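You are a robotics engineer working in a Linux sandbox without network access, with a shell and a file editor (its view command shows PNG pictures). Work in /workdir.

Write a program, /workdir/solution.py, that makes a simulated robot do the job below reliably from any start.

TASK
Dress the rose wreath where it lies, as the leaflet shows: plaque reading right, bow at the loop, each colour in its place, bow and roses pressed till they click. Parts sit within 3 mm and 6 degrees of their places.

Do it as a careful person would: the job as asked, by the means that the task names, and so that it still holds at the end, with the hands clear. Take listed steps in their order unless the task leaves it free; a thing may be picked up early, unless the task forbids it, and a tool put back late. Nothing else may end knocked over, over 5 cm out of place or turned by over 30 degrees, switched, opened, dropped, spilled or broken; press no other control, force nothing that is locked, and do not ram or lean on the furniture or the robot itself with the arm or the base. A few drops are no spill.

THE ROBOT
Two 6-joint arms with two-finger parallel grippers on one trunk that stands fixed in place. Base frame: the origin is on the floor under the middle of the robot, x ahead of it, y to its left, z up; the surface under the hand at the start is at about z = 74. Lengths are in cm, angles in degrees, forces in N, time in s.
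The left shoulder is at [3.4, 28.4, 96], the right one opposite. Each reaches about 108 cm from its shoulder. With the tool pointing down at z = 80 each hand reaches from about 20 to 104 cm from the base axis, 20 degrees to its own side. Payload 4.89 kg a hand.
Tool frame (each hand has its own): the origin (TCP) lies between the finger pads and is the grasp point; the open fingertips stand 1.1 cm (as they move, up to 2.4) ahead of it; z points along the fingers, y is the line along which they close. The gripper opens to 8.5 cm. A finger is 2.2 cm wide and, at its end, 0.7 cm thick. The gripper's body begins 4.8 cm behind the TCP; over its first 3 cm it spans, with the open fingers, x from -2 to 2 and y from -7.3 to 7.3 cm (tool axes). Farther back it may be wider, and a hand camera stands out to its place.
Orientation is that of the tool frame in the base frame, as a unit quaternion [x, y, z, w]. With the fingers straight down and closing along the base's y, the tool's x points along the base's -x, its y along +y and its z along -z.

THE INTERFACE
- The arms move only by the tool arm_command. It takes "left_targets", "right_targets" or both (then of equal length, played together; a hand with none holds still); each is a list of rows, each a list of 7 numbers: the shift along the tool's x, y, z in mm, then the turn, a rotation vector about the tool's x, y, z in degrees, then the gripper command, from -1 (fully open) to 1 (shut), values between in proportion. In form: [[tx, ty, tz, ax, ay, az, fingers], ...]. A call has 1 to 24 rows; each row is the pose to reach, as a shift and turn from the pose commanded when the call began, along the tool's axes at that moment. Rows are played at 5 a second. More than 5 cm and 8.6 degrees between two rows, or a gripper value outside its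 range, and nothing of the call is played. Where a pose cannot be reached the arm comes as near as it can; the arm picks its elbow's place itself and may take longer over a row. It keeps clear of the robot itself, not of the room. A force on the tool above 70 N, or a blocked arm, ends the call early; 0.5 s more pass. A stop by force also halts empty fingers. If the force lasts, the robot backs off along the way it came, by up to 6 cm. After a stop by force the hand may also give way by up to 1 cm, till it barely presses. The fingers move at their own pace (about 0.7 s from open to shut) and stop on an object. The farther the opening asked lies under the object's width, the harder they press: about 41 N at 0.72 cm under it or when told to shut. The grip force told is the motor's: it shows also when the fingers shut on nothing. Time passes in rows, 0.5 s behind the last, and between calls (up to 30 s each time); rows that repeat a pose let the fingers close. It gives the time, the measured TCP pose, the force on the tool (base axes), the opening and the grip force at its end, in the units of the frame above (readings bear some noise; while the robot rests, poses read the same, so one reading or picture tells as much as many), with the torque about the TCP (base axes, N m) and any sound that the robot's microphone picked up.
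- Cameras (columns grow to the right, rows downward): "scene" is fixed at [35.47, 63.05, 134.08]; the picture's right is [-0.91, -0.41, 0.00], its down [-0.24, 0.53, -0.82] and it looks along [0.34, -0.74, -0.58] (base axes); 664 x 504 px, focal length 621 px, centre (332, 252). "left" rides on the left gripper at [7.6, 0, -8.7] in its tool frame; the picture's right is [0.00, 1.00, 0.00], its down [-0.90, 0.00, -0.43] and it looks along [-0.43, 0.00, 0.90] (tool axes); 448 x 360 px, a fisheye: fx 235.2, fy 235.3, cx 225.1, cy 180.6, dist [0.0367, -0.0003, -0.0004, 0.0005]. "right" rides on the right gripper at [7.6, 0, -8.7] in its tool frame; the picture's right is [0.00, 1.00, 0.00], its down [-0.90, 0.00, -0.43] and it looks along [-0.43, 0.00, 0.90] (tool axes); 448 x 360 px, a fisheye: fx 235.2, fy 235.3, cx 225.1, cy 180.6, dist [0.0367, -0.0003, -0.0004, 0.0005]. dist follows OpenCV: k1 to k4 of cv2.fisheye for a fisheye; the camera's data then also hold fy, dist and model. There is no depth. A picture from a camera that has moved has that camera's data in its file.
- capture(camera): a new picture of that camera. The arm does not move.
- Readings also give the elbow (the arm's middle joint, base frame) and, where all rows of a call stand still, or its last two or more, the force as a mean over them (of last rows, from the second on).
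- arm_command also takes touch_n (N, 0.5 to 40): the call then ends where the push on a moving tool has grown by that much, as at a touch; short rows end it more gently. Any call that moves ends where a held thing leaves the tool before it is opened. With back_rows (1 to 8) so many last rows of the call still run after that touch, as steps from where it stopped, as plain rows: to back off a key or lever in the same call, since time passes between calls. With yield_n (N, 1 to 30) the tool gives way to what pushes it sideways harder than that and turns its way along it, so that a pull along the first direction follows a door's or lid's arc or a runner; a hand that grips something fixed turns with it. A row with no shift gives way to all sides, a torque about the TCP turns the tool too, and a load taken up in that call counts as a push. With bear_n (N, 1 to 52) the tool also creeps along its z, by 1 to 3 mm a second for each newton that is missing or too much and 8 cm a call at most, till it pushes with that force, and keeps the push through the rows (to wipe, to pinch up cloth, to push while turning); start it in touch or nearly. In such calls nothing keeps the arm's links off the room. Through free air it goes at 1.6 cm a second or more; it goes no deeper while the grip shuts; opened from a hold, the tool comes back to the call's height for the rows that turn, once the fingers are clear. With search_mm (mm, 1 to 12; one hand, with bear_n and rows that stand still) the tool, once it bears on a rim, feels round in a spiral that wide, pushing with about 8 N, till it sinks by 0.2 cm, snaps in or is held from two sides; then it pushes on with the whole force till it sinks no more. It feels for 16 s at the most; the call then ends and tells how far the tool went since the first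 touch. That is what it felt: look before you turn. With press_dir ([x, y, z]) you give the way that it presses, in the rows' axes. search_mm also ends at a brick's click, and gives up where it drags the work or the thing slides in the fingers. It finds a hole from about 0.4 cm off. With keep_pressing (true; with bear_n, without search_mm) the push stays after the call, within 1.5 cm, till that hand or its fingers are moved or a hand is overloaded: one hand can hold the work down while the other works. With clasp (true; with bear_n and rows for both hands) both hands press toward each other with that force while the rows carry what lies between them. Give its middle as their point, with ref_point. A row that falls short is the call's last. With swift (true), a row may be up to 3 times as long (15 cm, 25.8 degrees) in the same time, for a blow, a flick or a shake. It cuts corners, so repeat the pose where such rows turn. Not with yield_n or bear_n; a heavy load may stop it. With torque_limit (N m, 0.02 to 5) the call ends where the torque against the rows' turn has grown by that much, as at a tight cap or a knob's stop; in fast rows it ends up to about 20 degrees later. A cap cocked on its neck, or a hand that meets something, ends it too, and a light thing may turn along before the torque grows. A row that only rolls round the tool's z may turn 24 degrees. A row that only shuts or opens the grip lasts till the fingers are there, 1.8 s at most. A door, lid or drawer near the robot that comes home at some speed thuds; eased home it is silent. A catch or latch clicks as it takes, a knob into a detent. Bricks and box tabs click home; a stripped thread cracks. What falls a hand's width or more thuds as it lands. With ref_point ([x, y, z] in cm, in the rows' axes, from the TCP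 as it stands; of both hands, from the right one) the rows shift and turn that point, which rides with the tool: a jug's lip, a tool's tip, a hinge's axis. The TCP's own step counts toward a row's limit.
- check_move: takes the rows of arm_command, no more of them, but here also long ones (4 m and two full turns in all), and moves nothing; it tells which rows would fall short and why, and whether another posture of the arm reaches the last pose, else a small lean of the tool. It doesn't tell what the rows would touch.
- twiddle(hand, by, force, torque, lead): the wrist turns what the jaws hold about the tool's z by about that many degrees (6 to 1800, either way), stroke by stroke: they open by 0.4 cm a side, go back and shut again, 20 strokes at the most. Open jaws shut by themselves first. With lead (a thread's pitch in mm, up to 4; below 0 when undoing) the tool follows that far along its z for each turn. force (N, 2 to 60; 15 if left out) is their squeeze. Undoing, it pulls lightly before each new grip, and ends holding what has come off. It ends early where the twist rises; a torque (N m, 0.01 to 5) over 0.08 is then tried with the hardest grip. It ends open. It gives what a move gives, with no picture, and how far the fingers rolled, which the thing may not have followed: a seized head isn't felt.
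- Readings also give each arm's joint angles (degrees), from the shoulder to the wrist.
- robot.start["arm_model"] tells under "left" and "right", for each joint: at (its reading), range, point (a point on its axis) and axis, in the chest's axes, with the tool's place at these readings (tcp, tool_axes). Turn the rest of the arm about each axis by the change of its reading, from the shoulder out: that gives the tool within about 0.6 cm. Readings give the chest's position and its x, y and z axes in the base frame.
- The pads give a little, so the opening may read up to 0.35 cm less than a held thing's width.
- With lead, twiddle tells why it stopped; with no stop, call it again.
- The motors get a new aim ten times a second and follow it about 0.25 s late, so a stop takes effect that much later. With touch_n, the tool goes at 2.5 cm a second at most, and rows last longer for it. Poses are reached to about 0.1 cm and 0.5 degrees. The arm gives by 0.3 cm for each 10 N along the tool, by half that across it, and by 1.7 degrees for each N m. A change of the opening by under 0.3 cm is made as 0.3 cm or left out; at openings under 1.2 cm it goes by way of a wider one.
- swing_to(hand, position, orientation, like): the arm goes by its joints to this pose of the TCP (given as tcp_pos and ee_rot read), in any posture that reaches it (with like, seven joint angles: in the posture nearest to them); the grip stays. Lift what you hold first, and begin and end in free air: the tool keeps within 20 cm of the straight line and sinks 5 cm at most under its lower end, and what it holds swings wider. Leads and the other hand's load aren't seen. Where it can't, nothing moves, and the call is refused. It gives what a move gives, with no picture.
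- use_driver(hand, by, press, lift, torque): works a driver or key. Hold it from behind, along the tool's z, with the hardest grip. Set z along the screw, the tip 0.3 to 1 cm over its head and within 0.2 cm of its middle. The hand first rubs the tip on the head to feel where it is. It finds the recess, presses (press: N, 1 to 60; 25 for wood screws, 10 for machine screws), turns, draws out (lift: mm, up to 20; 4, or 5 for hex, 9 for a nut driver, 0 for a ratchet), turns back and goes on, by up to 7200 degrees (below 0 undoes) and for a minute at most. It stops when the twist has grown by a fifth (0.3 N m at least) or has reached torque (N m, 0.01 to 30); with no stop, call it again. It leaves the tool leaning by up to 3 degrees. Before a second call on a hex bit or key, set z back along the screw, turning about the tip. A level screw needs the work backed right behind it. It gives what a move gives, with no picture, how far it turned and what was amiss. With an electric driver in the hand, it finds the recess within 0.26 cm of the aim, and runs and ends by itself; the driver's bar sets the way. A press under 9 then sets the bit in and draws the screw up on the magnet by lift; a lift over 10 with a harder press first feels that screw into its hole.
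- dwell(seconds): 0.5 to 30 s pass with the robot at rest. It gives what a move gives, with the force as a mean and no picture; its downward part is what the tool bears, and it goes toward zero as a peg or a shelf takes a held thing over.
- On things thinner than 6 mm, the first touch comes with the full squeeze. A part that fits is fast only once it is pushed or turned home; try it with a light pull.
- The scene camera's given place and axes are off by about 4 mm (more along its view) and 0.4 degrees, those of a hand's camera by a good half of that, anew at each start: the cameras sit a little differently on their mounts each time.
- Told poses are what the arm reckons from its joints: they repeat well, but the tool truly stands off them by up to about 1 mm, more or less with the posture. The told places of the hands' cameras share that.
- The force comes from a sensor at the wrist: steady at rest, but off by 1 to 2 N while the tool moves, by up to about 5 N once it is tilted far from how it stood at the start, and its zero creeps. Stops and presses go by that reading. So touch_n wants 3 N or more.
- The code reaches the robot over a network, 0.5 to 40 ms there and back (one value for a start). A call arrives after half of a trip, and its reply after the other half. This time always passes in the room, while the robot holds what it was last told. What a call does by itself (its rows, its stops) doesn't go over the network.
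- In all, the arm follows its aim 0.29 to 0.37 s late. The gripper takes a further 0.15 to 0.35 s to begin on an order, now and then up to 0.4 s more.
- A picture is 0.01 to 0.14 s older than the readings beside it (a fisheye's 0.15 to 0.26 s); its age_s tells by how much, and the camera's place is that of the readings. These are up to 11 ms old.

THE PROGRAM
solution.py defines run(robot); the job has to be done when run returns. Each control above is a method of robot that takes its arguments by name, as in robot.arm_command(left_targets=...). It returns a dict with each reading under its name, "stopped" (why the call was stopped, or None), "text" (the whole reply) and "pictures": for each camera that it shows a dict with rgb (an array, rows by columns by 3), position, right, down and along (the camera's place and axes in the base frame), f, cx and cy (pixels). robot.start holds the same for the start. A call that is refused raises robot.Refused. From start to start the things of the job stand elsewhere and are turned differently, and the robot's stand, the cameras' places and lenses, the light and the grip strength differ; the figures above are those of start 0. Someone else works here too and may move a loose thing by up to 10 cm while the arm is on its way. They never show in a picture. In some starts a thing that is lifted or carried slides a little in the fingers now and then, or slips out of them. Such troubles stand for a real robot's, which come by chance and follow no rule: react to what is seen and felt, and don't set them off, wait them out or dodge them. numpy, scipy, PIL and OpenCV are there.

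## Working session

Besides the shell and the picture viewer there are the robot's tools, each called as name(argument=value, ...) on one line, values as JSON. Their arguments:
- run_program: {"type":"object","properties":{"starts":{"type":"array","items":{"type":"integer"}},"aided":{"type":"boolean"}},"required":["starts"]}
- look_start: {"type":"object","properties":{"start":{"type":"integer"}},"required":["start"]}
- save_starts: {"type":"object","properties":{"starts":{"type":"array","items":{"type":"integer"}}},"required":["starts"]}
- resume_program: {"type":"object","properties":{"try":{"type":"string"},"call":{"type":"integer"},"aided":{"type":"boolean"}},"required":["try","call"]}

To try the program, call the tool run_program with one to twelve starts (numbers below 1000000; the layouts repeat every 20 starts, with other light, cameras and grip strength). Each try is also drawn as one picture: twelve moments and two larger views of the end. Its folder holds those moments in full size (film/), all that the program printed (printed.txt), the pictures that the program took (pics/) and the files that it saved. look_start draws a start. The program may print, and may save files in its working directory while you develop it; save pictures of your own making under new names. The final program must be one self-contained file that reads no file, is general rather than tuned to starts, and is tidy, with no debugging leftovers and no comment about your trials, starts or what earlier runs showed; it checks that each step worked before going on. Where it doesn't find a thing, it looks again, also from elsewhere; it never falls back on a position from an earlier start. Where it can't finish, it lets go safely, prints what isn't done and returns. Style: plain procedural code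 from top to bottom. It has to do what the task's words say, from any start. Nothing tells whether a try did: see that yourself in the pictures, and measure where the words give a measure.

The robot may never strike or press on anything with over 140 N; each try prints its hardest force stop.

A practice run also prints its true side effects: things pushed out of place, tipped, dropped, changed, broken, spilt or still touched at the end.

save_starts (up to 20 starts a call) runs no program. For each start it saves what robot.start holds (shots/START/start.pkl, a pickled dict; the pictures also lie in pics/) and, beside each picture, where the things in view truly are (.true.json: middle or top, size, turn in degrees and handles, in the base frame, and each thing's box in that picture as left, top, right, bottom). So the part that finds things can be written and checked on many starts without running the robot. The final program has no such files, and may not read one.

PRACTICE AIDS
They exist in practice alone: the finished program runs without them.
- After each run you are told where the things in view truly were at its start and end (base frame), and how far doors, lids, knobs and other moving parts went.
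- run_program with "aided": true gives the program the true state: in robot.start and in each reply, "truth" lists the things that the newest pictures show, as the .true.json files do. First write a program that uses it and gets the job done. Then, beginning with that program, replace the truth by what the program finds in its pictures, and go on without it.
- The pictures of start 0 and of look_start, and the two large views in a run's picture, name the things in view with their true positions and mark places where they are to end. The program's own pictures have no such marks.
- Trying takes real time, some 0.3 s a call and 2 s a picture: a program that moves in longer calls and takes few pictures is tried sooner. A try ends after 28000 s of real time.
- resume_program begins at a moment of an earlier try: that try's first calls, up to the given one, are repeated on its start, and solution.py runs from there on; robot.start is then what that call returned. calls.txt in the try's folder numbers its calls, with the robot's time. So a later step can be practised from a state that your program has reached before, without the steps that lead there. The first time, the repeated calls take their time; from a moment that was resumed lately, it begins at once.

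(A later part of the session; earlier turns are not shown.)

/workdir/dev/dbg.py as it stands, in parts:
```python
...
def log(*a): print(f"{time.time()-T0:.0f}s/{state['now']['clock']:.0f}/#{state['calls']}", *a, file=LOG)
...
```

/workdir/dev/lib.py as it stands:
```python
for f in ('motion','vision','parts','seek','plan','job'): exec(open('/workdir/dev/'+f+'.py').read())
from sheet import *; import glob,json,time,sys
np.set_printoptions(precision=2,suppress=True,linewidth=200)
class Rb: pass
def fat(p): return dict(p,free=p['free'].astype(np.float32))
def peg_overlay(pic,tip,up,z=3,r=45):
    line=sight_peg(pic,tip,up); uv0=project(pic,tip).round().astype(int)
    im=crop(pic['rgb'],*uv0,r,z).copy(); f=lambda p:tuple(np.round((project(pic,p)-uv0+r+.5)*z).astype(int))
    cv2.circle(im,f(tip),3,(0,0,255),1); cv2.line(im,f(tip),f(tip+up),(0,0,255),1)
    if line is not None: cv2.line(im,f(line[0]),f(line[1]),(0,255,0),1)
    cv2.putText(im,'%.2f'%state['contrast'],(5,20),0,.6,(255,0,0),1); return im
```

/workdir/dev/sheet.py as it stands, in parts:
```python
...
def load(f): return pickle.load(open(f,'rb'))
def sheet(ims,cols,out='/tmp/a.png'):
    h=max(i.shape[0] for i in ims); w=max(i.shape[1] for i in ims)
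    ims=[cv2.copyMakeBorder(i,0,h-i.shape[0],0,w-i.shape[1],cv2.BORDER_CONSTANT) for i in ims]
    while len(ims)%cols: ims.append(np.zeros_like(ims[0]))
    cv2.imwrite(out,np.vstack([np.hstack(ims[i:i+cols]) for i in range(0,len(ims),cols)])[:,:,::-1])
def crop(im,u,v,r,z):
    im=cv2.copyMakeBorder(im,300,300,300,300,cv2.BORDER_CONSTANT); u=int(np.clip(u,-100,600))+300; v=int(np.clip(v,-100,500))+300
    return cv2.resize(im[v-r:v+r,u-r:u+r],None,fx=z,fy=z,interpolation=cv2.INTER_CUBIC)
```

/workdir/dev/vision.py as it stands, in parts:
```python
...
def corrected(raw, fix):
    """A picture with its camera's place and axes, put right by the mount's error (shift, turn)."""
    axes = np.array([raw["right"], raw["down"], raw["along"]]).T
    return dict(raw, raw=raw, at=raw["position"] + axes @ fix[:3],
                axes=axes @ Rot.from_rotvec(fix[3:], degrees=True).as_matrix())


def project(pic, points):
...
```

```bash
cd /workdir/runs; cut -c1-190 011_start0/log.txt | grep -v -e ' feel ' -e ring_now | head -230
```

```text
28s/21/#11 pressed 3 z 78.56 0.0 32.5
30s/22/#12 top -0.01
64s/44/#23 pressed 3 z 78.51 0.0 25.9
65s/46/#24 top -0.05
66s/46/#24 ring [75.94 -1.46 76.19 -0.01] [75.9  -1.46 76.14 -0.15] [ 0.25  0.07  0.04  0.02 -0.01 -0.09] [-0.05  0.16 -0.11 -0.22 -0.01  0.01]
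77s/51/#30 parts [('pi', [-11, 28]), ('pi', [-9, -22]), ('pi', [1, 15]), ('pu', [-13, -14]), ('ye', [4, -15]), ('bo', [10, 17]), ('pl', [10, -18]), ('ye', [-14, 16]), ('ye', [4, -22]), ('pu'
92s/64/#37 fit plaque [ 85.87 -19.45  75.81] err [-0.03  0.05  0.01] tilt 2/0 yaw -90/-90.0 q 0.82
92s/64/#37 plan right 0 direct c0.1 w3.55 lean 0+0 bite 0.30 shift 0.0
107s/77/#42 took 3.53 19.0 cmd 3.15
134s/94/#50 held [ 0.03 -0.01  0.01  0.11  1.22  0.94 -0.04  0.18  0.12] res 0.6 [50.96 -0.33 81.7 ] err [-0.04 -0.03 -0.  ] tilt 34/34 yaw 56/56.0
165s/113/#59 pressed 8 z 78.53 3.53 20.1
182s/124/#65 pressed 6 z 79.10 0.0 30.9
184s/126/#66 top -0.01
185s/126/#67 == done [0]
201s/138/#74 fit bow [84.87 16.51 76.32] err [-0.03  0.01  0.12] tilt 0/0 yaw -90/-90.0 q 0.96
201s/138/#74 plan left 1 direct c0.0 w5.2 lean 0+0 bite 0.45 shift 0.0
213s/150/#79 took 5.2 18.2 cmd 4.9
238s/167/#87 held [ 0.07  0.03  0.07 -1.03 -0.02 -0.   -0.2  -0.01 -0.01] res 0.3 [51.68 -0.15 82.58] err [ 0.08 -0.05  0.08] tilt 35/35 yaw 35/34.0
241s/172/#89 STOPPED stopped in row 4 (left hand): the held thing left the tool; the commanded pose is now the measured one
241s/172/#89 insert TROUBLE a hand did not get to its goal (stopped in row 4 (left hand): the held thing left the tool; the commanded pose is now the measured one)
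241s/172/#89 dress TROUBLE a hand did not get to its goal (stopped in row 4 (left hand): the held thing left the tool; the commanded pose is now the measured one)
250s/178/#95 parts [('pi', [-11, 28]), ('pi', [-9, -22]), ('pi', [1, 15]), ('pu', [-13, -14]), ('ye', [4, -15]), ('ye', [-14, 16]), ('ye', [4, -22]), ('bo', [-27, 8]), ('pu', [5, 22])]
262s/190/#102 fit bow [48.07  6.88 75.04] err [-0.03  0.08 -0.06] tilt 179/180 yaw 42/42.0 q 0.91
262s/190/#102 plan left 1 True NONE
262s/190/#102 plan left None RELAY c4.4 w0.5 lean 45+135 bite 0.30 shift -0.7
270s/200/#106 took 0.59 38.9 cmd 0.0
273s/204/#108 STOPPED stopped in row 11 (left hand): the held thing left the tool; the commanded pose is now the measured one
273s/204/#108 lay_down TROUBLE a hand did not get to its goal (stopped in row 11 (left hand): the held thing left the tool; the commanded pose is now the measured one)
273s/204/#108 dress TROUBLE a hand did not get to its goal (stopped in row 11 (left hand): the held thing left the tool; the commanded pose is now the measured one)
281s/210/#114 parts [('pi', [-11, 28]), ('pi', [-9, -22]), ('pi', [1, 15]), ('pu', [-13, -14]), ('ye', [4, -15]), ('ye', [-14, 16]), ('ye', [4, -22]), ('bo', [-27, 7]), ('pu', [5, 22])]
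293s/223/#121 fit bow [49.21  6.16 75.01] err [-0.09  0.06 -0.09] tilt 179/180 yaw 34/34.0 q 0.92
293s/223/#121 plan right 1 True NONE
293s/223/#121 plan right None RELAY c4.4 w0.5 lean 45+135 bite 0.30 shift -0.7
303s/237/#126 took 0.59 38.6 cmd 0.0
314s/250/#132 laid down
314s/250/#132 == done [0]
326s/261/#140 fit bow [ 51.57 -10.97  76.08] err [-0.03  0.03 -0.02] tilt 89/88 yaw -8/-8.0 q 0.82
326s/261/#140 plan right 1 True NONE
326s/261/#140 plan right None RELAY c0.0 w5.2 lean 1+90 bite 0.45 shift 0.0
336s/274/#145 took 5.2 18.7 cmd 4.9
347s/286/#151 laid down
347s/286/#151 == done [0]
358s/297/#159 fit bow [ 52.01 -11.2   75.62] err [ 0.01 -0.    0.02] tilt 57/58 yaw -0/0.0 q 0.90
358s/297/#159 plan right 1 direct c1.7 w5.2 lean 32+25 bite 0.30 shift 0.0
368s/312/#165 took 5.2 18.0 cmd 4.9
386s/328/#173 held [ 0.08  0.03  0.01 -1.99  0.88 -0.   -0.07  0.   -0.  ] res 0.8 [51.22 -0.17 82.7 ] err [0.02 0.03 0.1 ] tilt 50/49 yaw 154/153.0
402s/341/#179 heard snap
404s/342/#180 pressed 8 z 78.58 5.2 18.0
417s/355/#188 fit bow [82.27 -1.47 76.4 ] err [-0.03  0.03  0.  ] tilt 0/0 yaw -90/-90.0 q 0.96
417s/355/#188 == done [0, 1]
429s/369/#195 fit pink [76.39 13.47 76.51] err [-0.01 -0.03  0.01] tilt 1/0 q 0.98
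429s/369/#195 plan left 4 direct c0.0 w3.35 lean 0+0 bite 0.60 shift 0.0
441s/383/#202 heard crack
441s/383/#202 STOPPED stopped in row 1 (left hand): the held thing left the tool; the commanded pose is now the measured one
441s/383/#202 took 3.83 0.1 cmd 2.9
460s/401/#210 held [-0.02 -0.    0.02 -0.47  0.46  0.   -0.19 -0.    0.  ] res 0.3 [50.91  0.78 82.31] err [0.01 0.08 0.01] tilt 34/34
472s/411/#215 insert TROUBLE the part has slipped out
472s/411/#215 dress TROUBLE the part has slipped out
481s/418/#223 parts [('pi', [-11, 28]), ('pi', [-9, -22]), ('pu', [-13, -14]), ('ye', [4, -15]), ('ye', [-14, 16]), ('pi', [2, 7]), ('ye', [4, -22]), ('pu', [5, 22])]
493s/431/#230 fit pink [77.17  5.71 76.72] err [-0.13 -0.09  0.02] tilt 14/0 q 0.96
504s/439/#233 heard snap
507s/440/#234 pressed 10 z 80.35 0.0 31.2
508s/441/#235 top -0.01
509s/441/#236 == done [0, 1, 4]
522s/454/#243 fit pink [ 66.3  -23.35  76.13] err [-0.1  -0.05 -0.07] tilt 6/0 q 0.99
522s/454/#243 plan right 2 direct c0.0 w3.35 lean 0+0 bite 0.60 shift 0.0
533s/467/#250 took 3.28 15.0 cmd 2.9
554s/484/#258 held [-0.06 -0.01  0.02  0.89  1.17 -0.   -0.04  0.   -0.  ] res 0.8 [50.88 -0.81 82.23] err [-0.02 -0.01 -0.07] tilt 35/35
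574s/501/#266 heard snap
576s/503/#267 pressed 8 z 78.84 3.28 15.0
579s/505/#270 == done [0, 1, 4, 2]
590s/518/#277 fit pink [64.38 26.35 76.14] err [ 0.08  0.05 -0.06] tilt 10/0 q 0.99
591s/518/#277 plan left 3 direct c0.0 w3.35 lean 0+0 bite 0.60 shift 0.0
601s/531/#284 took 3.24 14.2 cmd 2.9
622s/549/#292 held [ 0.02  0.05 -0.04  0.23 -1.08  0.   -0.18  0.    0.01] res 0.7 [50.88  0.73 82.38] err [-0.02 -0.07 -0.02] tilt 35/36
638s/565/#299 heard snap
640s/566/#300 pressed 8 z 78.73 3.31 16.5
644s/569/#303 == done [0, 1, 4, 2, 3]
655s/582/#310 fit yellow [ 79.66 -16.59  76.01] err [-0.04  0.01 -0.19] tilt 10/0 q 0.90
655s/582/#310 plan right 5 direct c0.0 w3.35 lean 0+0 bite 0.60 shift 0.0
666s/595/#317 took 3.28 14.8 cmd 2.9
678s/607/#322 STOPPED stopped in row 15 (right hand): the held thing left the tool; the commanded pose is now the measured one
680s/609/#323 dress TROUBLE a hand did not get to its goal (stopped in row 15 (right hand): the held thing left the tool; the commanded pose is now the measured one)
688s/614/#329 parts [('pu', [-13, -14]), ('ye', [-14, 16]), ('ye', [-27, 0]), ('ye', [4, -22]), ('pu', [5, 22])]
700s/628/#336 fit yellow [61.76 14.05 75.18] err [-0.04  0.05 -0.22] tilt 17/0 q 0.92
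700s/628/#336 plan left 6 direct c0.0 w3.35 lean 0+0 bite 0.60 shift 0.0
711s/640/#342 heard crack
713s/643/#343 took 3.08 4.2 cmd 2.9
732s/660/#351 held [ 0.06 -0.01 -0.23  1.24  0.65  0.   -0.18  0.02  0.03] res 0.6 [50.96  0.88 82.55] err [-0.04  0.08 -0.05] tilt 36/35
755s/680/#360 pressed 8 z 78.60 3.08 4.5
764s/690/#365 heard snap
766s/691/#366 pressed 10 z 80.35 0.0 30.8
767s/692/#367 top -0.01
769s/692/#368 == done [0, 1, 4, 2, 3, 6]
781s/704/#375 fit yellow [ 79.55 -23.31  75.73] err [-0.05 -0.11 -0.07] tilt 53/51 q 0.96
781s/704/#375 plan right 5 direct c1.2 w3.35 lean 28+25 bite 0.60 shift -0.0
793s/719/#382 took 3.2 10.8 cmd 2.9
817s/736/#390 held [-0.01 -0.15 -0.3   4.15 -4.56  0.   -0.09 -0.02  0.04] res 2.1 [50.61 -0.71 82.65] err [ 0.11 -0.01 -0.05] tilt 28/31
837s/750/#397 pressed 8 z 78.86 3.24 12.2
847s/760/#402 heard snap
848s/761/#403 pressed 10 z 80.37 0.0 32.7
849s/762/#404 top 0.06
851s/762/#405 == done [0, 1, 4, 2, 3, 6, 5]
862s/775/#412 fit yellow [48.67 -1.35 74.98] err [ 0.07 -0.05 -0.02] tilt 52/51 q 0.92
862s/775/#412 plan left 7 direct c1.2 w3.35 lean 27+25 bite 0.60 shift -0.0
873s/788/#419 took 3.2 10.7 cmd 2.9
894s/805/#427 held [ 0.07 -0.   -0.05  1.08 -2.84 -0.   -0.18  0.    0.01] res 0.2 [50.72  0.65 82.44] err [0.02 0.05 0.04] tilt 29/27
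913s/819/#433 heard snap
915s/820/#434 pressed 8 z 78.76 3.28 13.1
919s/823/#437 == done [0, 1, 4, 2, 3, 6, 5, 7]
935s/835/#444 fit purple [ 63.31 -15.7   75.31] err [-0.09 -0.   -0.09] tilt 10/0 q 0.96
936s/835/#444 plan right 8 direct c0.3 w3.35 lean 0+0 bite 0.60 shift 0.0
950s/849/#450 heard crack
950s/849/#450 take TROUBLE the fingers closed on nothing
950s/849/#450 dress TROUBLE the fingers closed on nothing
964s/857/#458 parts [('pu', [-12, -14]), ('pu', [5, 22])]
979s/870/#465 fit purple [ 63.38 -15.78  75.29] err [-0.02  0.02 -0.11] tilt 9/0 q 0.94
981s/870/#465 plan right 8 direct c0.3 w3.35 lean 0+0 bite 0.60 shift 0.0
996s/885/#472 took 3.11 5.0 cmd 2.9
1026s/902/#480 held [ 0.07 -0.01 -0.05 -0.12  0.21 -0.   -0.03 -0.    0.01] res 0.3 [50.92 -0.83 82.35] err [ 0.02 -0.03 -0.05] tilt 35/35
1058s/921/#489 pressed 8 z 78.81 3.17 6.3
1073s/930/#494 heard snap
1075s/932/#495 pressed 10 z 80.37 0.0 30.9
1076s/933/#496 top 0.06
1078s/933/#497 == done [0, 1, 4, 2, 3, 6, 5, 7, 8]
1094s/945/#504 fit purple [80.14 20.67 75.8 ] err [ 0.14 -0.03  0.  ] tilt 56/51 q 0.90
1094s/945/#504 plan left 9 direct c1.5 w3.35 lean 26+30 bite 0.60 shift 0.0
1108s/959/#511 took 3.24 10.4 cmd 2.9
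1136s/976/#519 held [ 0.13  0.01 -0.07 -1.41 -6.97 -0.   -0.18  0.    0.01] res 0.5 [50.59  0.51 82.42] err [-0.01  0.01  0.02] tilt 26/25
1166s/993/#526 heard snap
1171s/994/#527 pressed 8 z 78.79 3.28 12.7
1176s/997/#530 == done [0, 1, 4, 2, 3, 6, 5, 7, 8, 9]
1192s/1009/#537 fit bow [82.34 -1.56 76.38] err [-0.06 -0.06 -0.02] tilt 3/0 yaw -90/-90.0 q 0.95
1193s/1009/#537 LOOKED OVER [0, 1, 4, 2, 3, 6, 5, 7, 8, 9]
```

```bash
cd /workdir/runs/011_start0; ls | head -20; sed -n '196,204p;338,344p;445,451p' calls.txt | cut -c1-420; grep -h 'took' ../011_start{1,2,5}/log.txt | awk '{print $3,$4,$6}' | tr '\n' ';'; grep -c crack ../011_start*/log.txt
```

```text
0037_part.pkl
0050_held.pkl
0074_part.pkl
0087_held.pkl
0095_over.pkl
0102_part.pkl
0114_over.pkl
0121_part.pkl
0140_part.pkl
0159_part.pkl
0173_held.pkl
0188_part.pkl
0195_part.pkl
0210_held.pkl
0223_over.pkl
0230_part.pkl
0243_part.pkl
0258_held.pkl
0277_part.pkl
0292_held.pkl
196 372.7 s arm_command
197 372.7 s capture
198 377.0 s arm_command
199 378.0 s arm_command
200 379.6 s arm_command
201 381.1 s arm_command
202 383.4 s arm_command
203 384.6 s arm_command
204 388.9 s arm_command
338 631.8 s capture
339 636.1 s arm_command
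340 637.4 s arm_command
341 638.9 s arm_command
342 640.4 s arm_command
343 642.7 s arm_command
344 644.0 s arm_command
445 841.0 s arm_command
446 841.0 s capture
447 845.0 s arm_command
448 846.3 s arm_command
449 847.8 s arm_command
450 849.3 s arm_command
451 850.4 s arm_command
3.51 17.3 3.15;1.27 20.1 0.85;3.21 8.0 2.9;3.21 10.2 2.9;3.08 2.7 2.9;3.21 9.5 2.9;3.21 6.3 2.9;3.16 5.4 2.9;3.21 9.2 2.9;3.32 10.5 2.9;7.94 15.9 7.45;7.94 16.1 7.45;3.52 17.9 3.15;5.18 16.1 4.9;1.28 15.8 0.85;3.33 11.5 2.9;3.23 7.9 2.9;3.2 8.5 2.9;3.23 7.4 2.9;3.23 8.2 2.9;3.23 7.8 2.9;3.23 7.7 2.9;3.23 6.2 2.9;3.23 7.6 2.9;3.2 6.4 2.9;7.92 17.9 7.45;5.2 17.6 4.9;5.2 17.2 4.9;3.32 12.2 2.9;3.32 12.4 2.9;3.28 9.3 2.9;3.32 10.9 2.9;3.24 8.1 2.9;3.32 11.6 2.9;3.28 9.1 2.9;3.2 8.1 2.9;../011_start0/log.txt:3
../011_start1/log.txt:0
../011_start2/log.txt:0
../011_start5/log.txt:0
```

```bash
cd /workdir/runs; cut -c1-170 011_start2/log.txt | grep -v -e ' feel ' -e ring_now -e pressed -e TROUBLE.a.hand -e snap -e ' top '| head -110; echo; grep -B6 -A3 'closed on nothing' 011_start1/log.txt | cut -c1-170 | head -20
```

```text
69s/47/#24 ring [65.8   8.48 76.25  0.2 ] [65.95  8.46 76.22 -0.1 ] [-0.09  0.04 -0.17  0.03 -0.06 -0.04] [ 0.05  0.01  0.25 -0.25  0.06  0.02]
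80s/53/#30 parts [('pi', [-7, 25]), ('bo', [14, 21]), ('pi', [-14, -17]), ('pi', [1, 15]), ('pu', [-6, -15]), ('pu', [1, 21]), ('ye', [-14, 17]), ('ye', [4, -14]), ('ye',
96s/66/#37 fit plaque [76.81 -7.43 75.6 ] err [ 0.01 -0.03  0.1 ] tilt 30/28 yaw -179/-179.0 q 0.93
96s/66/#37 plan right 0 direct c2.7 w7.85 lean 25+5 bite 0.30 shift 0.6
96s/66/#37 plan right None RELAY c0.9 w7.85 lean 5+35 bite 0.30 shift -0.3
113s/80/#42 took 7.94 15.9 cmd 7.45
135s/96/#50 laid down
135s/96/#50 == done []
155s/112/#59 fit plaque [41.86 -5.5  74.77] err [-0.14 -0.    0.07] tilt 29/27 yaw -180/-180.0 q 0.93
155s/112/#59 plan left 0 direct c1.1 w7.85 lean 19+10 bite 0.30 shift -0.3
167s/125/#64 took 7.94 16.1 cmd 7.45
191s/140/#72 held [-0.05  0.05 -0.05 -1.04  3.31  0.36 -0.01 -0.14  0.1 ] res 0.5 [40.8   0.46 81.84] err [-0.1  -0.04  0.14] tilt 37/37 yaw 33/32.0
234s/169/#85 STOPPED stopped in row 19 (left hand): the held thing left the tool; the commanded pose is now the measured one
244s/177/#92 parts [('pi', [-7, 25]), ('pi', [-14, -17]), ('bo', [14, 22]), ('pi', [1, 15]), ('pu', [-6, -15]), ('pl', [-27, -12]), ('pu', [1, 21]), ('ye', [-14, 17]), ('
255s/190/#99 fit plaque [38.99 -3.62 74.81] err [-0.11  0.08  0.11] tilt 5/0 yaw -104/-104.0 q 0.90
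255s/190/#99 plan left 0 direct c0.1 w3.55 lean 0+0 bite 0.30 shift 0.0
262s/199/#103 took 3.52 17.9 cmd 3.15
280s/215/#111 held [-0.01 -0.01  0.06 -0.14 -0.34  0.6   0.01 -0.11  0.07] res 0.9 [40.81  0.41 81.8 ] err [0.01 0.01 0.1 ] tilt 35/36 yaw 137/137.0
320s/249/#128 == done [0]
331s/258/#134 fit bow [79.2  29.54 76.05] err [-0.1  -0.16  0.15] tilt 1/0 yaw -42/-42.0 q 0.98
331s/258/#134 plan left 1 direct c0.0 w5.2 lean 0+0 bite 0.45 shift 0.0
342s/269/#139 took 5.18 16.1 cmd 4.9
354s/280/#144 STOPPED stopped in row 6 (left hand): the held thing left the tool; the commanded pose is now the measured one
365s/288/#151 parts [('pi', [-7, 25]), ('bo', [-31, -3]), ('pi', [-14, -17]), ('pi', [1, 15]), ('pu', [-6, -15]), ('pu', [1, 21]), ('pl', [-27, 40]), ('ye', [4, -14]), ('
377s/301/#158 fit bow [36.13  4.21 75.17] err [-0.17  0.01  0.07] tilt 30/30 yaw -38/-38.0 q 0.94
377s/301/#158 plan left 1 direct c0.9 w1.3 lean 20+10 bite 0.30 shift -0.0
386s/313/#162 took 1.28 15.8 cmd 0.85
406s/330/#170 held [-0.02  0.01  0.04  1.02  4.03  0.   -0.01 -0.   -0.01] res 0.4 [41.76  1.22 81.66] err [-0.04  0.12  0.06] tilt 33/34 yaw 134/134.0
445s/362/#187 fit bow [72.09  8.61 76.47] err [-0.11  0.01  0.07] tilt 1/0 yaw -90/-90.0 q 0.95
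445s/362/#187 == done [0, 1]
455s/373/#193 fit pink [66.29 23.42 76.56] err [-0.11 -0.08  0.06] tilt 2/0 q 0.97
455s/373/#193 plan left 4 direct c0.0 w3.35 lean 0+0 bite 0.60 shift 0.0
469s/387/#199 STOPPED stopped in row 1 (left hand): the held thing left the tool; the commanded pose is now the measured one
471s/388/#200 took 3.33 11.5 cmd 2.9
492s/405/#208 held [-0.12 -0.05 -0.04  1.05  2.19 -0.   -0.    0.    0.  ] res 0.5 [40.73  0.75 82.48] err [-0.07  0.05  0.08] tilt 35/35
504s/414/#212 STOPPED stopped in row 6 (left hand): the held thing left the tool; the commanded pose is now the measured one
513s/421/#220 parts [('pi', [-7, 26]), ('pi', [-14, -17]), ('pu', [-6, -15]), ('pu', [1, 21]), ('pi', [2, 7]), ('ye', [-14, 17]), ('ye', [4, -14]), ('ye', [4, -21]), ('pl
526s/434/#227 fit pink [66.96 15.88 76.74] err [-0.14 -0.02  0.04] tilt 11/0 q 0.99
533s/443/#231 == done [0, 1, 4]
545s/456/#238 fit pink [52.02 -8.84 75.36] err [ 0.02 -0.14 -0.04] tilt 3/0 q 0.99
545s/456/#238 plan right 3 direct c0.0 w3.35 lean 0+0 bite 0.60 shift 0.0
556s/470/#245 took 3.23 7.9 cmd 2.9
579s/488/#253 held [-0.03  0.05 -0.1   0.12  0.13  0.   -0.18 -0.01  0.01] res 0.3 [40.87 -0.9  82.49] err [-0.03 -0.1   0.09] tilt 35/34
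604s/507/#264 == done [0, 1, 4, 3]
615s/520/#271 fit pink [59.37 33.99 76.15] err [-0.03 -0.11 -0.05] tilt 4/0 q 0.97
615s/520/#271 plan left 2 direct c0.1 w3.35 lean 0+0 bite 0.60 shift 0.0
628s/535/#278 took 3.2 8.5 cmd 2.9
644s/550/#285 STOPPED stopped in row 11 (left hand): the held thing left the tool; the commanded pose is now the measured one
653s/558/#292 parts [('pu', [-6, -15]), ('pi', [-27, -8]), ('pu', [1, 21]), ('pl', [-27, 41]), ('ye', [-14, 17]), ('ye', [4, -21]), ('ye', [4, -14])]
665s/571/#299 fit pink [38.72  0.65 75.05] err [-0.18  0.05  0.05] tilt 47/51 q 0.98
665s/571/#299 plan left 2 direct c1.0 w3.35 lean 27+20 bite 0.60 shift -0.0
675s/584/#306 took 3.23 7.4 cmd 2.9
693s/599/#313 STOPPED stopped in row 9 (left hand): the held thing left the tool; the commanded pose is now the measured one
705s/608/#320 parts [('pu', [-6, -15]), ('pu', [1, 21]), ('pi', [-21, 2]), ('ye', [-14, 17]), ('ye', [4, -21]), ('ye', [4, -14]), ('pl', [-27, 40]), ('pl', [-26, 30])]
718s/621/#327 fit pink [43.92 10.27 75.08] err [-0.08 -0.03  0.08] tilt 50/51 q 0.93
718s/621/#327 plan left 2 direct c1.2 w3.35 lean 25+25 bite 0.60 shift -0.0
728s/636/#334 took 3.23 8.2 cmd 2.9
751s/654/#342 held [ 0.04 -0.03 -0.03  1.43 -0.47  0.    0.03  0.    0.  ] res 0.2 [40.44  0.98 82.25] err [-0.06  0.08  0.05] tilt 47/47
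786s/682/#356 == done [0, 1, 4, 3, 2]
795s/690/#362 fit yellow [69.16 -5.09 75.87] err [-0.14 -0.09  0.07] tilt 52/51 q 0.96
796s/690/#362 plan left 7 direct c1.4 w3.35 lean 27+25 bite 0.45 shift -0.0
808s/705/#369 took 3.23 7.8 cmd 2.9
832s/723/#377 held [-0.05 -0.02 -0.12 -1.75 -1.56  0.   -0.    0.01  0.01] res 0.5 [40.44  0.67 82.65] err [-0.06 -0.03  0.15] tilt 25/25
864s/743/#388 == done [0, 1, 4, 3, 2, 7]
877s/756/#395 fit yellow [ 69.17 -12.69  75.9 ] err [-0.03 -0.09  0.1 ] tilt 53/51 q 0.93
877s/756/#395 plan right 5 direct c1.3 w3.35 lean 33+20 bite 0.60 shift 0.0
889s/770/#402 took 3.23 7.7 cmd 2.9
910s/788/#410 held [ 0.03  0.03 -0.28  1.13 -7.08  0.   -0.17 -0.02  0.03] res 0.5 [40.61 -0.82 82.57] err [ 0.11 -0.12  0.07] tilt 35/32
963s/818/#426 == done [0, 1, 4, 3, 2, 7, 5]
978s/831/#433 fit yellow [51.72 25.06 75.16] err [-0.08 -0.04 -0.24] tilt 3/0 q 0.89
978s/831/#433 plan left 6 direct c0.0 w3.35 lean 0+0 bite 0.60 shift 0.0
995s/845/#440 took 3.23 6.2 cmd 2.9
1026s/864/#448 held [-0.06 -0.01 -0.3   0.27  0.81  0.   -0.01  0.02  0.03] res 0.4 [40.8   0.94 82.74] err [-0.1  -0.06  0.04] tilt 35/35
1058s/881/#458 == done [0, 1, 4, 3, 2, 7, 5, 6]
1074s/894/#465 fit purple [59.44 -6.58 76.53] err [ 0.04 -0.08  0.03] tilt 3/0 q 0.90
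1076s/894/#465 plan right 8 direct c0.3 w3.35 lean 0+0 bite 0.60 shift 0.0
1095s/909/#472 took 3.23 7.6 cmd 2.9
1125s/927/#480 held [-0.04  0.02 -0.05 -0.14 -0.02  0.   -0.17 -0.    0.01] res 0.2 [40.89 -0.91 82.42] err [-0.01 -0.11  0.12] tilt 35/35
1167s/947/#491 == done [0, 1, 4, 3, 2, 7, 5, 6, 8]
1184s/959/#498 fit purple [66.3  29.47 76.5 ] err [-0.1  -0.03 -0.  ] tilt 1/0 q 0.89
1186s/959/#498 plan left 9 direct c0.3 w3.35 lean 0+0 bite 0.60 shift 0.0
1206s/976/#505 took 3.2 6.4 cmd 2.9
1214s/980/#507 STOPPED stopped in row 15 (left hand): the held thing left the tool; the commanded pose is now the measured one
1227s/987/#513 parts [('pl', [-27, 40]), ('pu', [-20, 5])]
1242s/1000/#520 fit purple [45.65 13.88 75.33] err [-0.15 -0.02 -0.07] tilt 178/180 q 0.59
1242s/1000/#520 dress TROUBLE the part is not made out
1252s/1006/#526 parts [('pu', [-20, 5])]
1268s/1020/#533 fit purple [45.64 13.87 75.35] err [-0.16 -0.03 -0.05] tilt 178/180 q 0.60
1268s/1020/#533 dress TROUBLE the part is not made out
1278s/1026/#539 parts [('pl', [-27, 41]), ('pu', [-20, 5])]
1294s/1039/#546 fit purple [45.56 13.88 75.07] err [-0.24 -0.02 -0.33] tilt 162/180 q 0.61
1294s/1039/#546 dress TROUBLE the part is not made out
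1305s/1045/#552 parts [('pl', [-27, 40]), ('pu', [-20, 5])]
1320s/1059/#559 fit purple [45.66 13.87 75.34] err [-0.14 -0.03 -0.06] tilt 179/180 q 0.60
1320s/1059/#559 dress TROUBLE the part is not made out
1331s/1065/#565 parts [('pu', [-20, 5])]
1344s/1078/#572 fit purple [45.48 13.89 75.04] err [-0.32 -0.01 -0.36] tilt 158/180 q 0.58
1344s/1078/#572 dress TROUBLE the part is not made out
1354s/1084/#578 parts [('pl', [-27, 40]), ('pu', [-20, 5]), ('pl', [-26, 30])]
1370s/1098/#585 fit purple [45.55 13.88 75.08] err [-0.25 -0.02 -0.32] tilt 164/180 q 0.60
1370s/1098/#585 dress TROUBLE the part is not made out
1380s/1104/#591 parts [('pu', [-20, 5]), ('pl', [-27, 40])]
1394s/1117/#598 fit purple [45.49 13.88 75.08] err [-0.31 -0.02 -0.32] tilt 159/180 q 0.59
1394s/1117/#598 dress TROUBLE the part is not made out
1403s/1124/#604 parts [('pl', [-27, 40]), ('pu', [-20, 5]), ('pl', [-25, 30])]
1418s/1137/#611 fit purple [45.52 13.9  75.03] err [-0.28 -0.   -0.37] tilt 161/180 q 0.59
1418s/1137/#611 dress TROUBLE the part is not made out
1429s/1143/#617 parts [('pl', [-27, 40]), ('pu', [-20, 5])]
1444s/1156/#624 fit purple [45.48 13.92 75.05] err [-0.32  0.02 -0.35] tilt 161/180 q 0.58
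1444s/1156/#624 dress TROUBLE the part is not made out

634s/503/#263 feel 0.22 [0.01 0.  ]
636s/504/#264 heard snap
638s/505/#265 pressed 8 z 78.89 3.24 7.3
642s/508/#268 == done [0, 1, 4, 2, 3, 5, 7]
653s/521/#275 fit yellow [ 71.44 -27.58  76.47] err [ 0.04 -0.08 -0.03] tilt 4/0 q 0.89
653s/521/#275 plan right 6 direct c0.0 w3.35 lean 0+0 bite 0.60 shift 0.0
664s/534/#281 take TROUBLE the fingers closed on nothing
664s/534/#281 dress TROUBLE the fingers closed on nothing
673s/541/#289 parts [('pu', [-13, -17]), ('pu', [1, 21]), ('ye', [1, -21])]
685s/554/#296 fit yellow [ 71.45 -27.71  76.54] err [ 0.05 -0.11  0.04] tilt 8/0 q 0.83
686s/554/#296 plan right 6 direct c0.0 w3.35 lean 0+0 bite 0.60 shift 0.0
```

```bash
cd /workdir/runs/011_start0; ls pics | grep png | tr '\n' ' ' | cut -c1-1500; cat ../../dev/sheet.py
```

```text
000_left.png 000_right.png 000_scene.png 003_left.png 006_left.png 008_left.png 019_right.png 022_right.png 024_right.png 034_left.png 035_right.png 037_left.png 038_right.png 042_right.png 044_right.png 047_right.png 051_right.png 059_left.png 062_left.png 065_left.png 070_right.png 086_right.png 090_left.png 092_left.png 095_left.png 097_left.png 106_right.png 109_right.png 111_right.png 116_left.png 117_right.png 119_left.png 120_right.png 123_left.png 126_left.png 128_left.png 130_left.png 137_left.png 138_right.png 141_left.png 142_right.png 145_right.png 147_right.png 150_right.png 153_right.png 167_right.png 169_right.png 171_right.png 174_right.png 188_right.png 190_right.png 193_right.png 196_right.png 204_left.png 206_left.png 208_left.png 212_right.png 221_right.png 223_right.png 225_right.png 228_left.png 230_left.png 233_left.png 235_left.png 245_right.png 247_right.png 249_right.png 252_left.png 259_left.png 260_right.png 262_left.png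 263_right.png 266_left.png 268_left.png 270_left.png 277_left.png 280_right.png 282_right.png 284_right.png 287_right.png 296_left.png 298_left.png 301_left.png 305_right.png 313_right.png 317_left.png 319_left.png 321_left.png 323_left.png 333_right.png 335_right.png 337_right.png 341_left.png 349_left.png 352_right.png 354_right.png 356_right.png 358_right.png 368_left.png 372_left.png 373_right.png 375_left.png 376_right.png 379_left.png 381_left.png 383_left.png 385_left.png 395_right.png 397_right.png 399_right.png 404_left.pn
import cv2,numpy as np,pickle
def load(f): return pickle.load(open(f,'rb'))
def sheet(ims,cols,out='/tmp/a.png'):
    h=max(i.shape[0] for i in ims); w=max(i.shape[1] for i in ims)
    ims=[cv2.copyMakeBorder(i,0,h-i.shape[0],0,w-i.shape[1],cv2.BORDER_CONSTANT) for i in ims]
    while len(ims)%cols: ims.append(np.zeros_like(ims[0]))
    cv2.imwrite(out,np.vstack([np.hstack(ims[i:i+cols]) for i in range(0,len(ims),cols)])[:,:,::-1])
def crop(im,u,v,r,z):
    im=cv2.copyMakeBorder(im,300,300,300,300,cv2.BORDER_CONSTANT); u=int(np.clip(u,-100,600))+300; v=int(np.clip(v,-100,500))+300
    return cv2.resize(im[v-r:v+r,u-r:u+r],None,fx=z,fy=z,interpolation=cv2.INTER_CUBIC)
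```

```bash
cd /workdir/runs/011_start0; ls pics | grep -v png | head -8; cat pics/252_left.json | head -c 900; echo; grep -c capture calls.txt; ls pics/*.png | wc -l
```

```text
000_left.json
000_right.json
000_scene.json
003_left.json
006_left.json
008_left.json
019_right.json
022_right.json
{"position": [73.24, 12.55, 94.06], "right": [0.8663, 0.4994, 0.0107], "down": [0.4444, -0.7804, 0.4399], "along": [0.2281, -0.3763, -0.898], "f": 235.2, "cx": 225.1, "cy": 180.6, "fy": 235.3, "dist": [0.0367, -0.0003, -0.0004, 0.0005], "model": "fisheye", "age_s": 0.182}
156
159
```

```bash
cd /workdir/dev; cat > t22.py <<'E'
# pre-grip pictures of roses
exec(open('lib.py').read()); import re
run=sys.argv[1]
calls=[l.split() for l in open(f'../runs/{run}/calls.txt')]
caps=[int(c[0]) for c in calls if c[-1]=='capture']
files=sorted(glob.glob(f'../runs/{run}/pics/*.png'))[3:]
L=open(f'../runs/{run}/log.txt').read().split('\n'); ims=[]
for i,l in enumerate(L):
    m=re.match(r'.*#(\d+) fit (pink|yellow|purple) \[(.*?)\].*tilt (\d+)',l)
    if not m: continue
    n=int(m[1]); c=np.array(m[3].split(),float)
    nxt=[k for k in caps if k>n]
    if not nxt or 'plan' not in L[i+1]: continue
    f=files[caps.index(nxt[0])]; cam=json.load(open(f[:-3]+'json')); raw={k:np.array(v) if isinstance(v,list) else v for k,v in cam.items()}
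    pic=corrected(raw,np.zeros(6)); rgb=cv2.imread(f)[:,:,::-1]
    uv=project(pic,c+[0,0,.5]); im=crop(rgb,*uv,36,4).copy()
    crack=any('crack' in x for x in L[i+1:i+5]); took=[x.split()[2:4] for x in L[i+1:i+6] if 'took' in x]
    cv2.putText(im,f"#{n} t{m[4]} {'CRACK' if crack else ''} {took[0] if took else ''}",(3,15),0,.45,(255,255,255),1); ims.append(im)
sheet(ims,4)
E
python3 t22.py 011_start0
```

```text
(no output)
```

View /tmp/a.png

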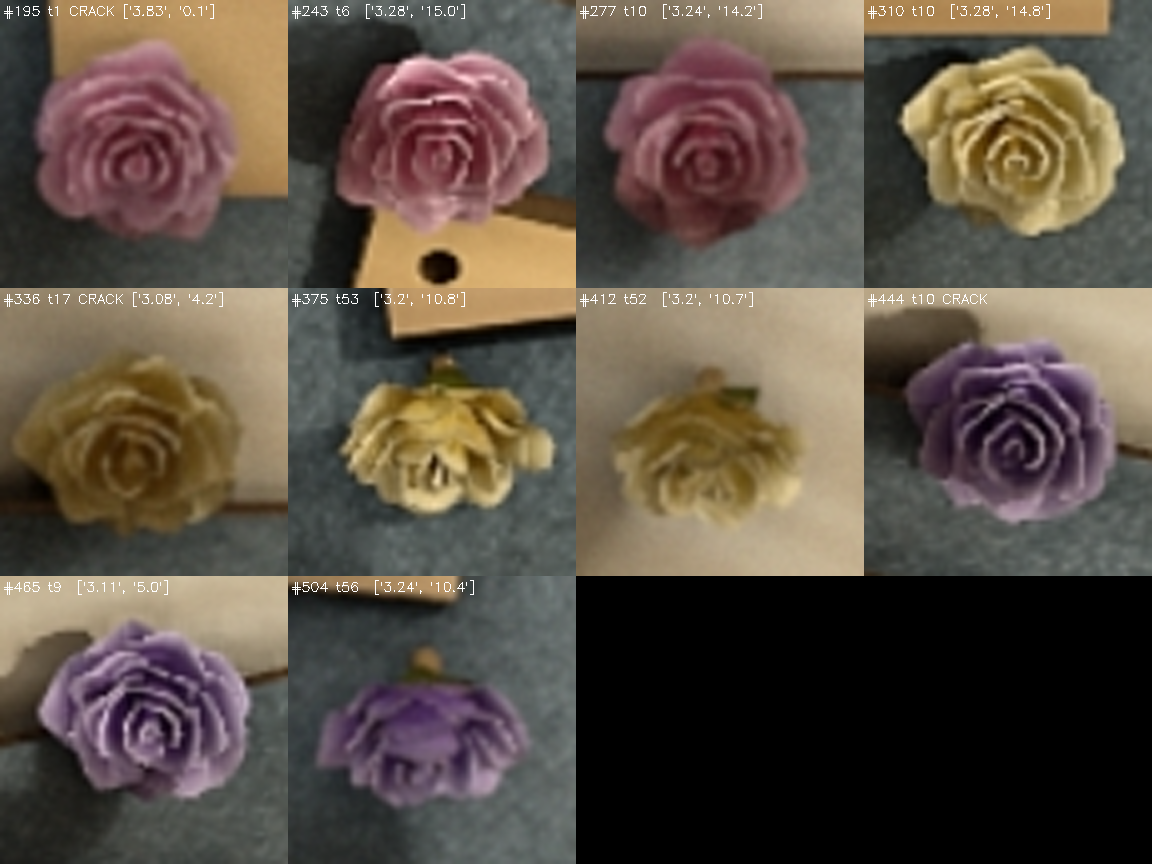

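```bash
cd /workdir/dev; cat e7.py; ls -d ../runs/010*; for d in ../runs/010*; do echo $d; cat $d/printed.txt $d/log.txt 2>/dev/null | cut -c1-260 | head -40; done
```

```text
def run(robot):
    begin(robot)
    find_ring([corrected(pic, np.zeros(6)) for pic in robot.start["pictures"].values()])
    for h in HANDS: state['ring'][h][2] = 76.2
    find_parts('pink')
    roses = [(k, p) for k, p in state['loose'] if PARTS[k]['round']]
    roses.sort(key=lambda r: r[1][2])
    for n, (kind, guess) in enumerate(roses[:6]):
        hand = 'left' if guess[1] > state['ring']['left'][1] else 'right'
        try:
            place = study(hand, kind, guess)
            cost, plan = plan_grasp(hand, 4 if hand == 'left' else 3, place, True)
            grip, goal, held = plan; p, R = goal
            travel(hand, (p + 4.5 * UP, R), grip["gape"], settle=3)
            feel_down(hand, goal, 0.3)
            state['heard'] = ''; out = []
            def st(w):
                r = set_opening(hand, w); return f"{w:.1f}:{r[hand+'_opening']:.2f}/{r[hand+'_grip_force']:.0f}/{r[hand+'_wrist_force'][2]:.0f}"
            for w in (3.9, 3.6, 3.3, 3.0): out.append(st(w))
            for w in np.arange(2.85, 2.1, -.15):
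                if 'crack' in state['heard']: break
                st(w + .3); out.append(st(w))
            log('SWEEP', ' '.join(out), state['heard'])
            set_opening(hand, 4.5); rise(hand, 5)
        except Trouble as e: log('T', e)
../runs/010_start0
../runs/010_start5
../runs/010_start7
../runs/010_start0
22s/25/#14 ring {'left': array([75.93, -1.45, 76.15, -0.02]), 'right': array([75.89, -1.44, 75.92, -0.06])} {'left': array([ 0.25,  0.03,  0.06,  0.05, -0.  , -0.1 ]), 'right': array([-0.07,  0.01,  0.04, -0.24,  0.08, -0.03])}
31s/31/#20 parts [('pi', [-12, 28]), ('pi', [-9, -22]), ('pi', [1, 15]), ('pu', [-13, -14]), ('ye', [4, -15]), ('bo', [10, 17]), ('ye', [-14, 15]), ('pl', [10, -18]), ('ye', [4, -22]), ('pu', [5, 22])]
41s/44/#27 fit pink left [64.38 26.36 76.08] err [ 0.08  0.06 -0.12] tilt 8/0 q 0.99
42s/44/#27 plan 4 direct c0.0 w3.4 lean 0+0 bite 0.60 shift 0.0
71s/73/#43 heard crack
71s/73/#43 SWEEP 3.9:3.92/0/0 3.6:3.64/0/0 3.3:3.31/0/1 3.0:3.28/6/1 2.9:3.24/14/1 2.7:3.24/22/1 2.6:3.11/24/1 2.4:3.08/23/1 2.3:2.92/23/1 crack
88s/87/#52 fit pink right [ 66.33 -23.3   75.86] err [-0.07 -0.   -0.34] tilt 7/0 q 0.99
88s/87/#52 plan 3 direct c0.0 w3.4 lean 0+0 bite 0.60 shift 0.0
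124s/116/#68 SWEEP 3.9:3.92/0/1 3.6:3.64/0/1 3.3:3.37/1/1 3.0:3.31/10/1 2.9:3.11/6/2 2.7:3.08/14/4 2.6:3.08/21/4 2.4:3.04/22/4 2.3:3.01/30/4 
142s/131/#77 fit yellow left [61.77 14.06 75.08] err [-0.03  0.06 -0.32] tilt 16/0 q 0.92
143s/131/#77 plan 4 direct c0.0 w3.4 lean 0+0 bite 0.60 shift 0.0
181s/157/#91 heard crack
181s/157/#91 SWEEP 3.9:3.92/0/0 3.6:3.60/0/0 3.3:3.31/1/0 3.0:3.28/10/0 2.9:3.28/14/0 2.7:3.28/21/0 2.6:3.11/22/0 2.4:3.04/23/3 crack
200s/172/#100 fit purple right [ 63.33 -15.7   75.01] err [-0.07  0.   -0.39] tilt 11/0 q 0.98
201s/172/#100 plan 3 direct c0.0 w3.4 lean 0+0 bite 0.60 shift 0.0
232s/198/#114 heard crack
232s/198/#114 SWEEP 3.9:3.92/0/1 3.6:3.64/0/1 3.3:3.31/0/1 3.0:3.28/6/2 2.9:3.24/13/1 2.7:3.20/20/1 2.6:3.08/19/1 2.4:2.95/20/1 crack
249s/210/#122 fit yellow right [ 79.56 -23.27  75.49] err [-0.04 -0.07 -0.31] tilt 54/51 q 0.95
250s/210/#122 plan 3 direct c1.5 w3.4 lean 24+30 bite 0.45 shift 0.0
296s/235/#136 heard crack
296s/235/#136 SWEEP 3.9:3.92/0/2 3.6:3.60/0/1 3.3:3.31/0/2 3.0:3.20/8/2 2.9:3.20/14/2 2.7:3.11/18/2 2.6:3.08/20/4 2.4:2.92/20/5 crack
319s/250/#145 fit purple left [80.12 20.67 75.76] err [ 0.12 -0.03 -0.04] tilt 56/51 q 0.91
319s/250/#145 plan 4 direct c1.4 w3.4 lean 26+30 bite 0.60 shift 0.0
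368s/275/#159 heard crack
368s/275/#159 SWEEP 3.9:3.92/0/0 3.6:3.64/0/0 3.3:3.31/0/0 3.0:3.24/6/0 2.9:3.20/13/0 2.7:3.17/20/1 2.6:3.11/21/3 2.4:2.92/25/4 crack
../runs/010_start5
Traceback (most recent call last):
  File "solution.py", line 1282, in run
    grip, goal, held = plan; p, R = goal
    ^^^^^^^^^^^^^^^^
TypeError: cannot unpack non-iterable NoneType object
22s/26/#14 ring {'left': array([70.93,  3.54, 76.29,  0.03]), 'right': array([70.97,  3.5 , 76.39, -0.36])} {'left': array([ 0.03, -0.1 , -0.67, -0.19,  0.17,  0.09]), 'right': array([-0.08,  0.04, -0.47,  0.27,  0.09,  0.03])}
31s/32/#20 parts [('pi', [-11, 22]), ('pi', [-7, -21]), ('pi', [1, 15]), ('pu', [-15, -19]), ('pu', [1, 21]), ('ye', [1, -21]), ('ye', [-13, 8]), ('ye', [4, -15]), ('bo', [14, 16]), ('pl', [13, -18])]
42s/46/#27 fit pink left [59.74 25.95 76.21] err [0.14 0.05 0.01] tilt 13/0 q 0.99
43s/46/#27 plan 4 direct c0.0 w3.4 lean 0+0 bite 0.60 shift 0.0
71s/74/#43 SWEEP 3.9:3.92/0/1 3.6:3.64/0/1 3.3:3.36/1/1 3.0:3.32/8/1 2.9:3.32/11/1 2.7:3.28/16/1 2.6:3.28/18/3 2.4:3.20/27/1 2.3:3.20/28/4 
89s/90/#52 fit purple right [ 56.17 -15.79  75.49] err [ 0.07 -0.09  0.09] tilt 3/0 q 0.95
90s/90/#52 plan 3 direct c0.0 w3.4 lean 0+0 bite 0.60 shift 0.0
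117s/119/#68 SWEEP 3.9:3.92/0/0 3.6:3.64/0/-0 3.3:3.36/0/0 3.0:3.32/8/1 2.9:3.32/11/0 2.7:3.32/16/0 2.6:3.28/18/3 2.4:3.16/25/1 2.3:3.08/27/3 
131s/134/#77 fit yellow left [57.98 11.09 75.24] err [ 0.18 -0.01 -0.16] tilt 11/0 q 0.87
131s/134/#77 plan 4 direct c0.0 w3.4 lean 0+0 bite 0.60 shift 0.0
172s/163/#93 heard crack
172s/163/#93 SWEEP 3.9:3.88/0/-0 3.6:3.60/0/-0 3.3:3.36/1/-0 3.0:3.32/8/-0 2.9:3.32/11/0 2.7:3.28/16/-0 2.6:3.28/18/-0 2.4:3.12/18/-0 2.3:3.04/26/-0 crack
192s/178/#102 fit yellow right [ 74.62 -11.4   75.98] err [0.02 0.   0.18] tilt 50/51 q 0.91
192s/178/#102 plan 3 direct c1.1 w3.4 lean 25+25 bite 0.60 shift 0.0
248s/208/#118 heard crack
248s/208/#118 SWEEP 3.9:3.88/0/1 3.6:3.60/0/1 3.3:3.28/0/1 3.0:3.24/6/2 2.9:3.24/10/2 2.7:3.20/15/1 2.6:3.12/18/4 2.4:3.08/18/4 2.3:2.92/18/4 crack
267s/221/#126 fit pink right [ 64.41 -17.56  76.71] err [ 0.01 -0.06  0.21] tilt 3/0 q 0.98
267s/221/#126 plan 3 True NONE
../runs/010_start7
22s/26/#14 ring {'left': array([65.92,  8.57, 76.18, -0.15]), 'right': array([65.9 ,  8.44, 76.27,  0.2 ])} {'left': array([-0.04, -0.04, -0.83, -0.04,  0.11,  0.03]), 'right': array([-0.13,  0.06,  0.06, -0.13,  0.15, -0.07])}
31s/32/#20 parts [('pi', [-9, -25]), ('pi', [-8, 28]), ('pi', [0, 15]), ('pu', [1, 21]), ('pu', [-12, -16]), ('ye', [7, -16]), ('ye', [0, -21]), ('ye', [-14, 15]), ('pl', [17, -13]), ('bo', [14, 17])]
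41s/46/#27 fit pink right [ 56.46 -16.26  76.2 ] err [-0.04 -0.06 -0.  ] tilt 9/0 q 1.00
42s/46/#27 plan 3 direct c0.0 w3.4 lean 0+0 bite 0.60 shift 0.0
69s/75/#43 SWEEP 3.9:3.93/0/-0 3.6:3.60/0/0 3.3:3.28/0/0 3.0:3.25/6/1 2.9:3.20/12/0 2.7:3.20/18/0 2.6:3.16/22/0 2.4:3.13/24/0 2.3:2.96/26/2 
86s/89/#52 fit yellow left [52.39 23.45 75.12] err [-0.01  0.15 -0.28] tilt 18/0 q 0.92
87s/89/#52 plan 4 direct c0.2 w3.4 lean 9+10 bite 0.60 shift 0.0
111s/115/#66 heard crack
111s/115/#66 SWEEP 3.9:3.93/0/0 3.6:3.64/0/0 3.3:3.37/0/0 3.0:3.32/8/0 2.9:3.28/15/0 2.7:3.28/19/0 2.6:3.16/21/0 2.4:3.04/23/1 crack
123s/126/#74 fit pink left [58.64 36.54 76.1 ] err [ 0.04  0.04 -0.1 ] tilt 3/0 q 0.98
124s/126/#74 plan 4 direct c0.0 w3.4 lean 0+0 bite 0.60 shift 0.0
166s/154/#90 heard crack
166s/154/#90 SWEEP 3.9:3.88/0/1 3.6:3.60/0/1 3.3:3.32/0/1 3.0:3.28/7/2 2.9:3.25/11/1 2.7:3.25/18/1 2.6:3.16/21/1 2.4:3.04/24/1 2.3:3.04/24/1 crack
184s/166/#98 fit pink left [66.36 23.51 76.47] err [-0.04  0.01 -0.03] tilt 1/0 q 0.98
184s/166/#98 plan 4 direct c0.3 w3.4 lean 0+0 bite 0.60 shift 0.0
228s/194/#114 SWEEP 3.9:3.88/0/1 3.6:3.55/0/1 3.3:3.37/2/1 3.0:3.32/9/1 2.9:3.32/15/1 2.7:3.28/23/1 2.6:3.28/24/1 2.4:3.16/24/1 2.3:3.08/26/1 
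247s/206/#122 fit purple left [66.39 29.54 76.47] err [-0.01  0.04 -0.03] tilt 1/0 q 0.92
247s/206/#122 plan 4 direct c0.0 w3.4 lean 0+0 bite 0.60 shift 0.0
292s/232/#138 heard crack
292s/232/#138 SWEEP 3.9:3.93/0/1 3.6:3.60/0/1 3.3:3.32/0/1 3.0:3.25/6/2 2.9:3.20/10/1 2.7:3.20/18/1 2.6:3.13/22/1 2.4:3.08/23/1 2.3:2.92/26/4 crack
313s/247/#147 fit purple right [54.3  -7.06 76.22] err [-0.   -0.16  0.02] tilt 2/0 q 0.95
313s/247/#147 plan 3 direct c0.0 w3.4 lean 0+0 bite 0.60 shift 0.0
357s/273/#161 heard crack
357s/273/#161 SWEEP 3.9:3.88/0/0 3.6:3.55/0/0 3.3:3.37/2/0 3.0:3.32/8/0 2.9:3.28/16/0 2.7:3.20/21/0 2.6:3.16/22/0 2.4:3.04/24/1 crack
```

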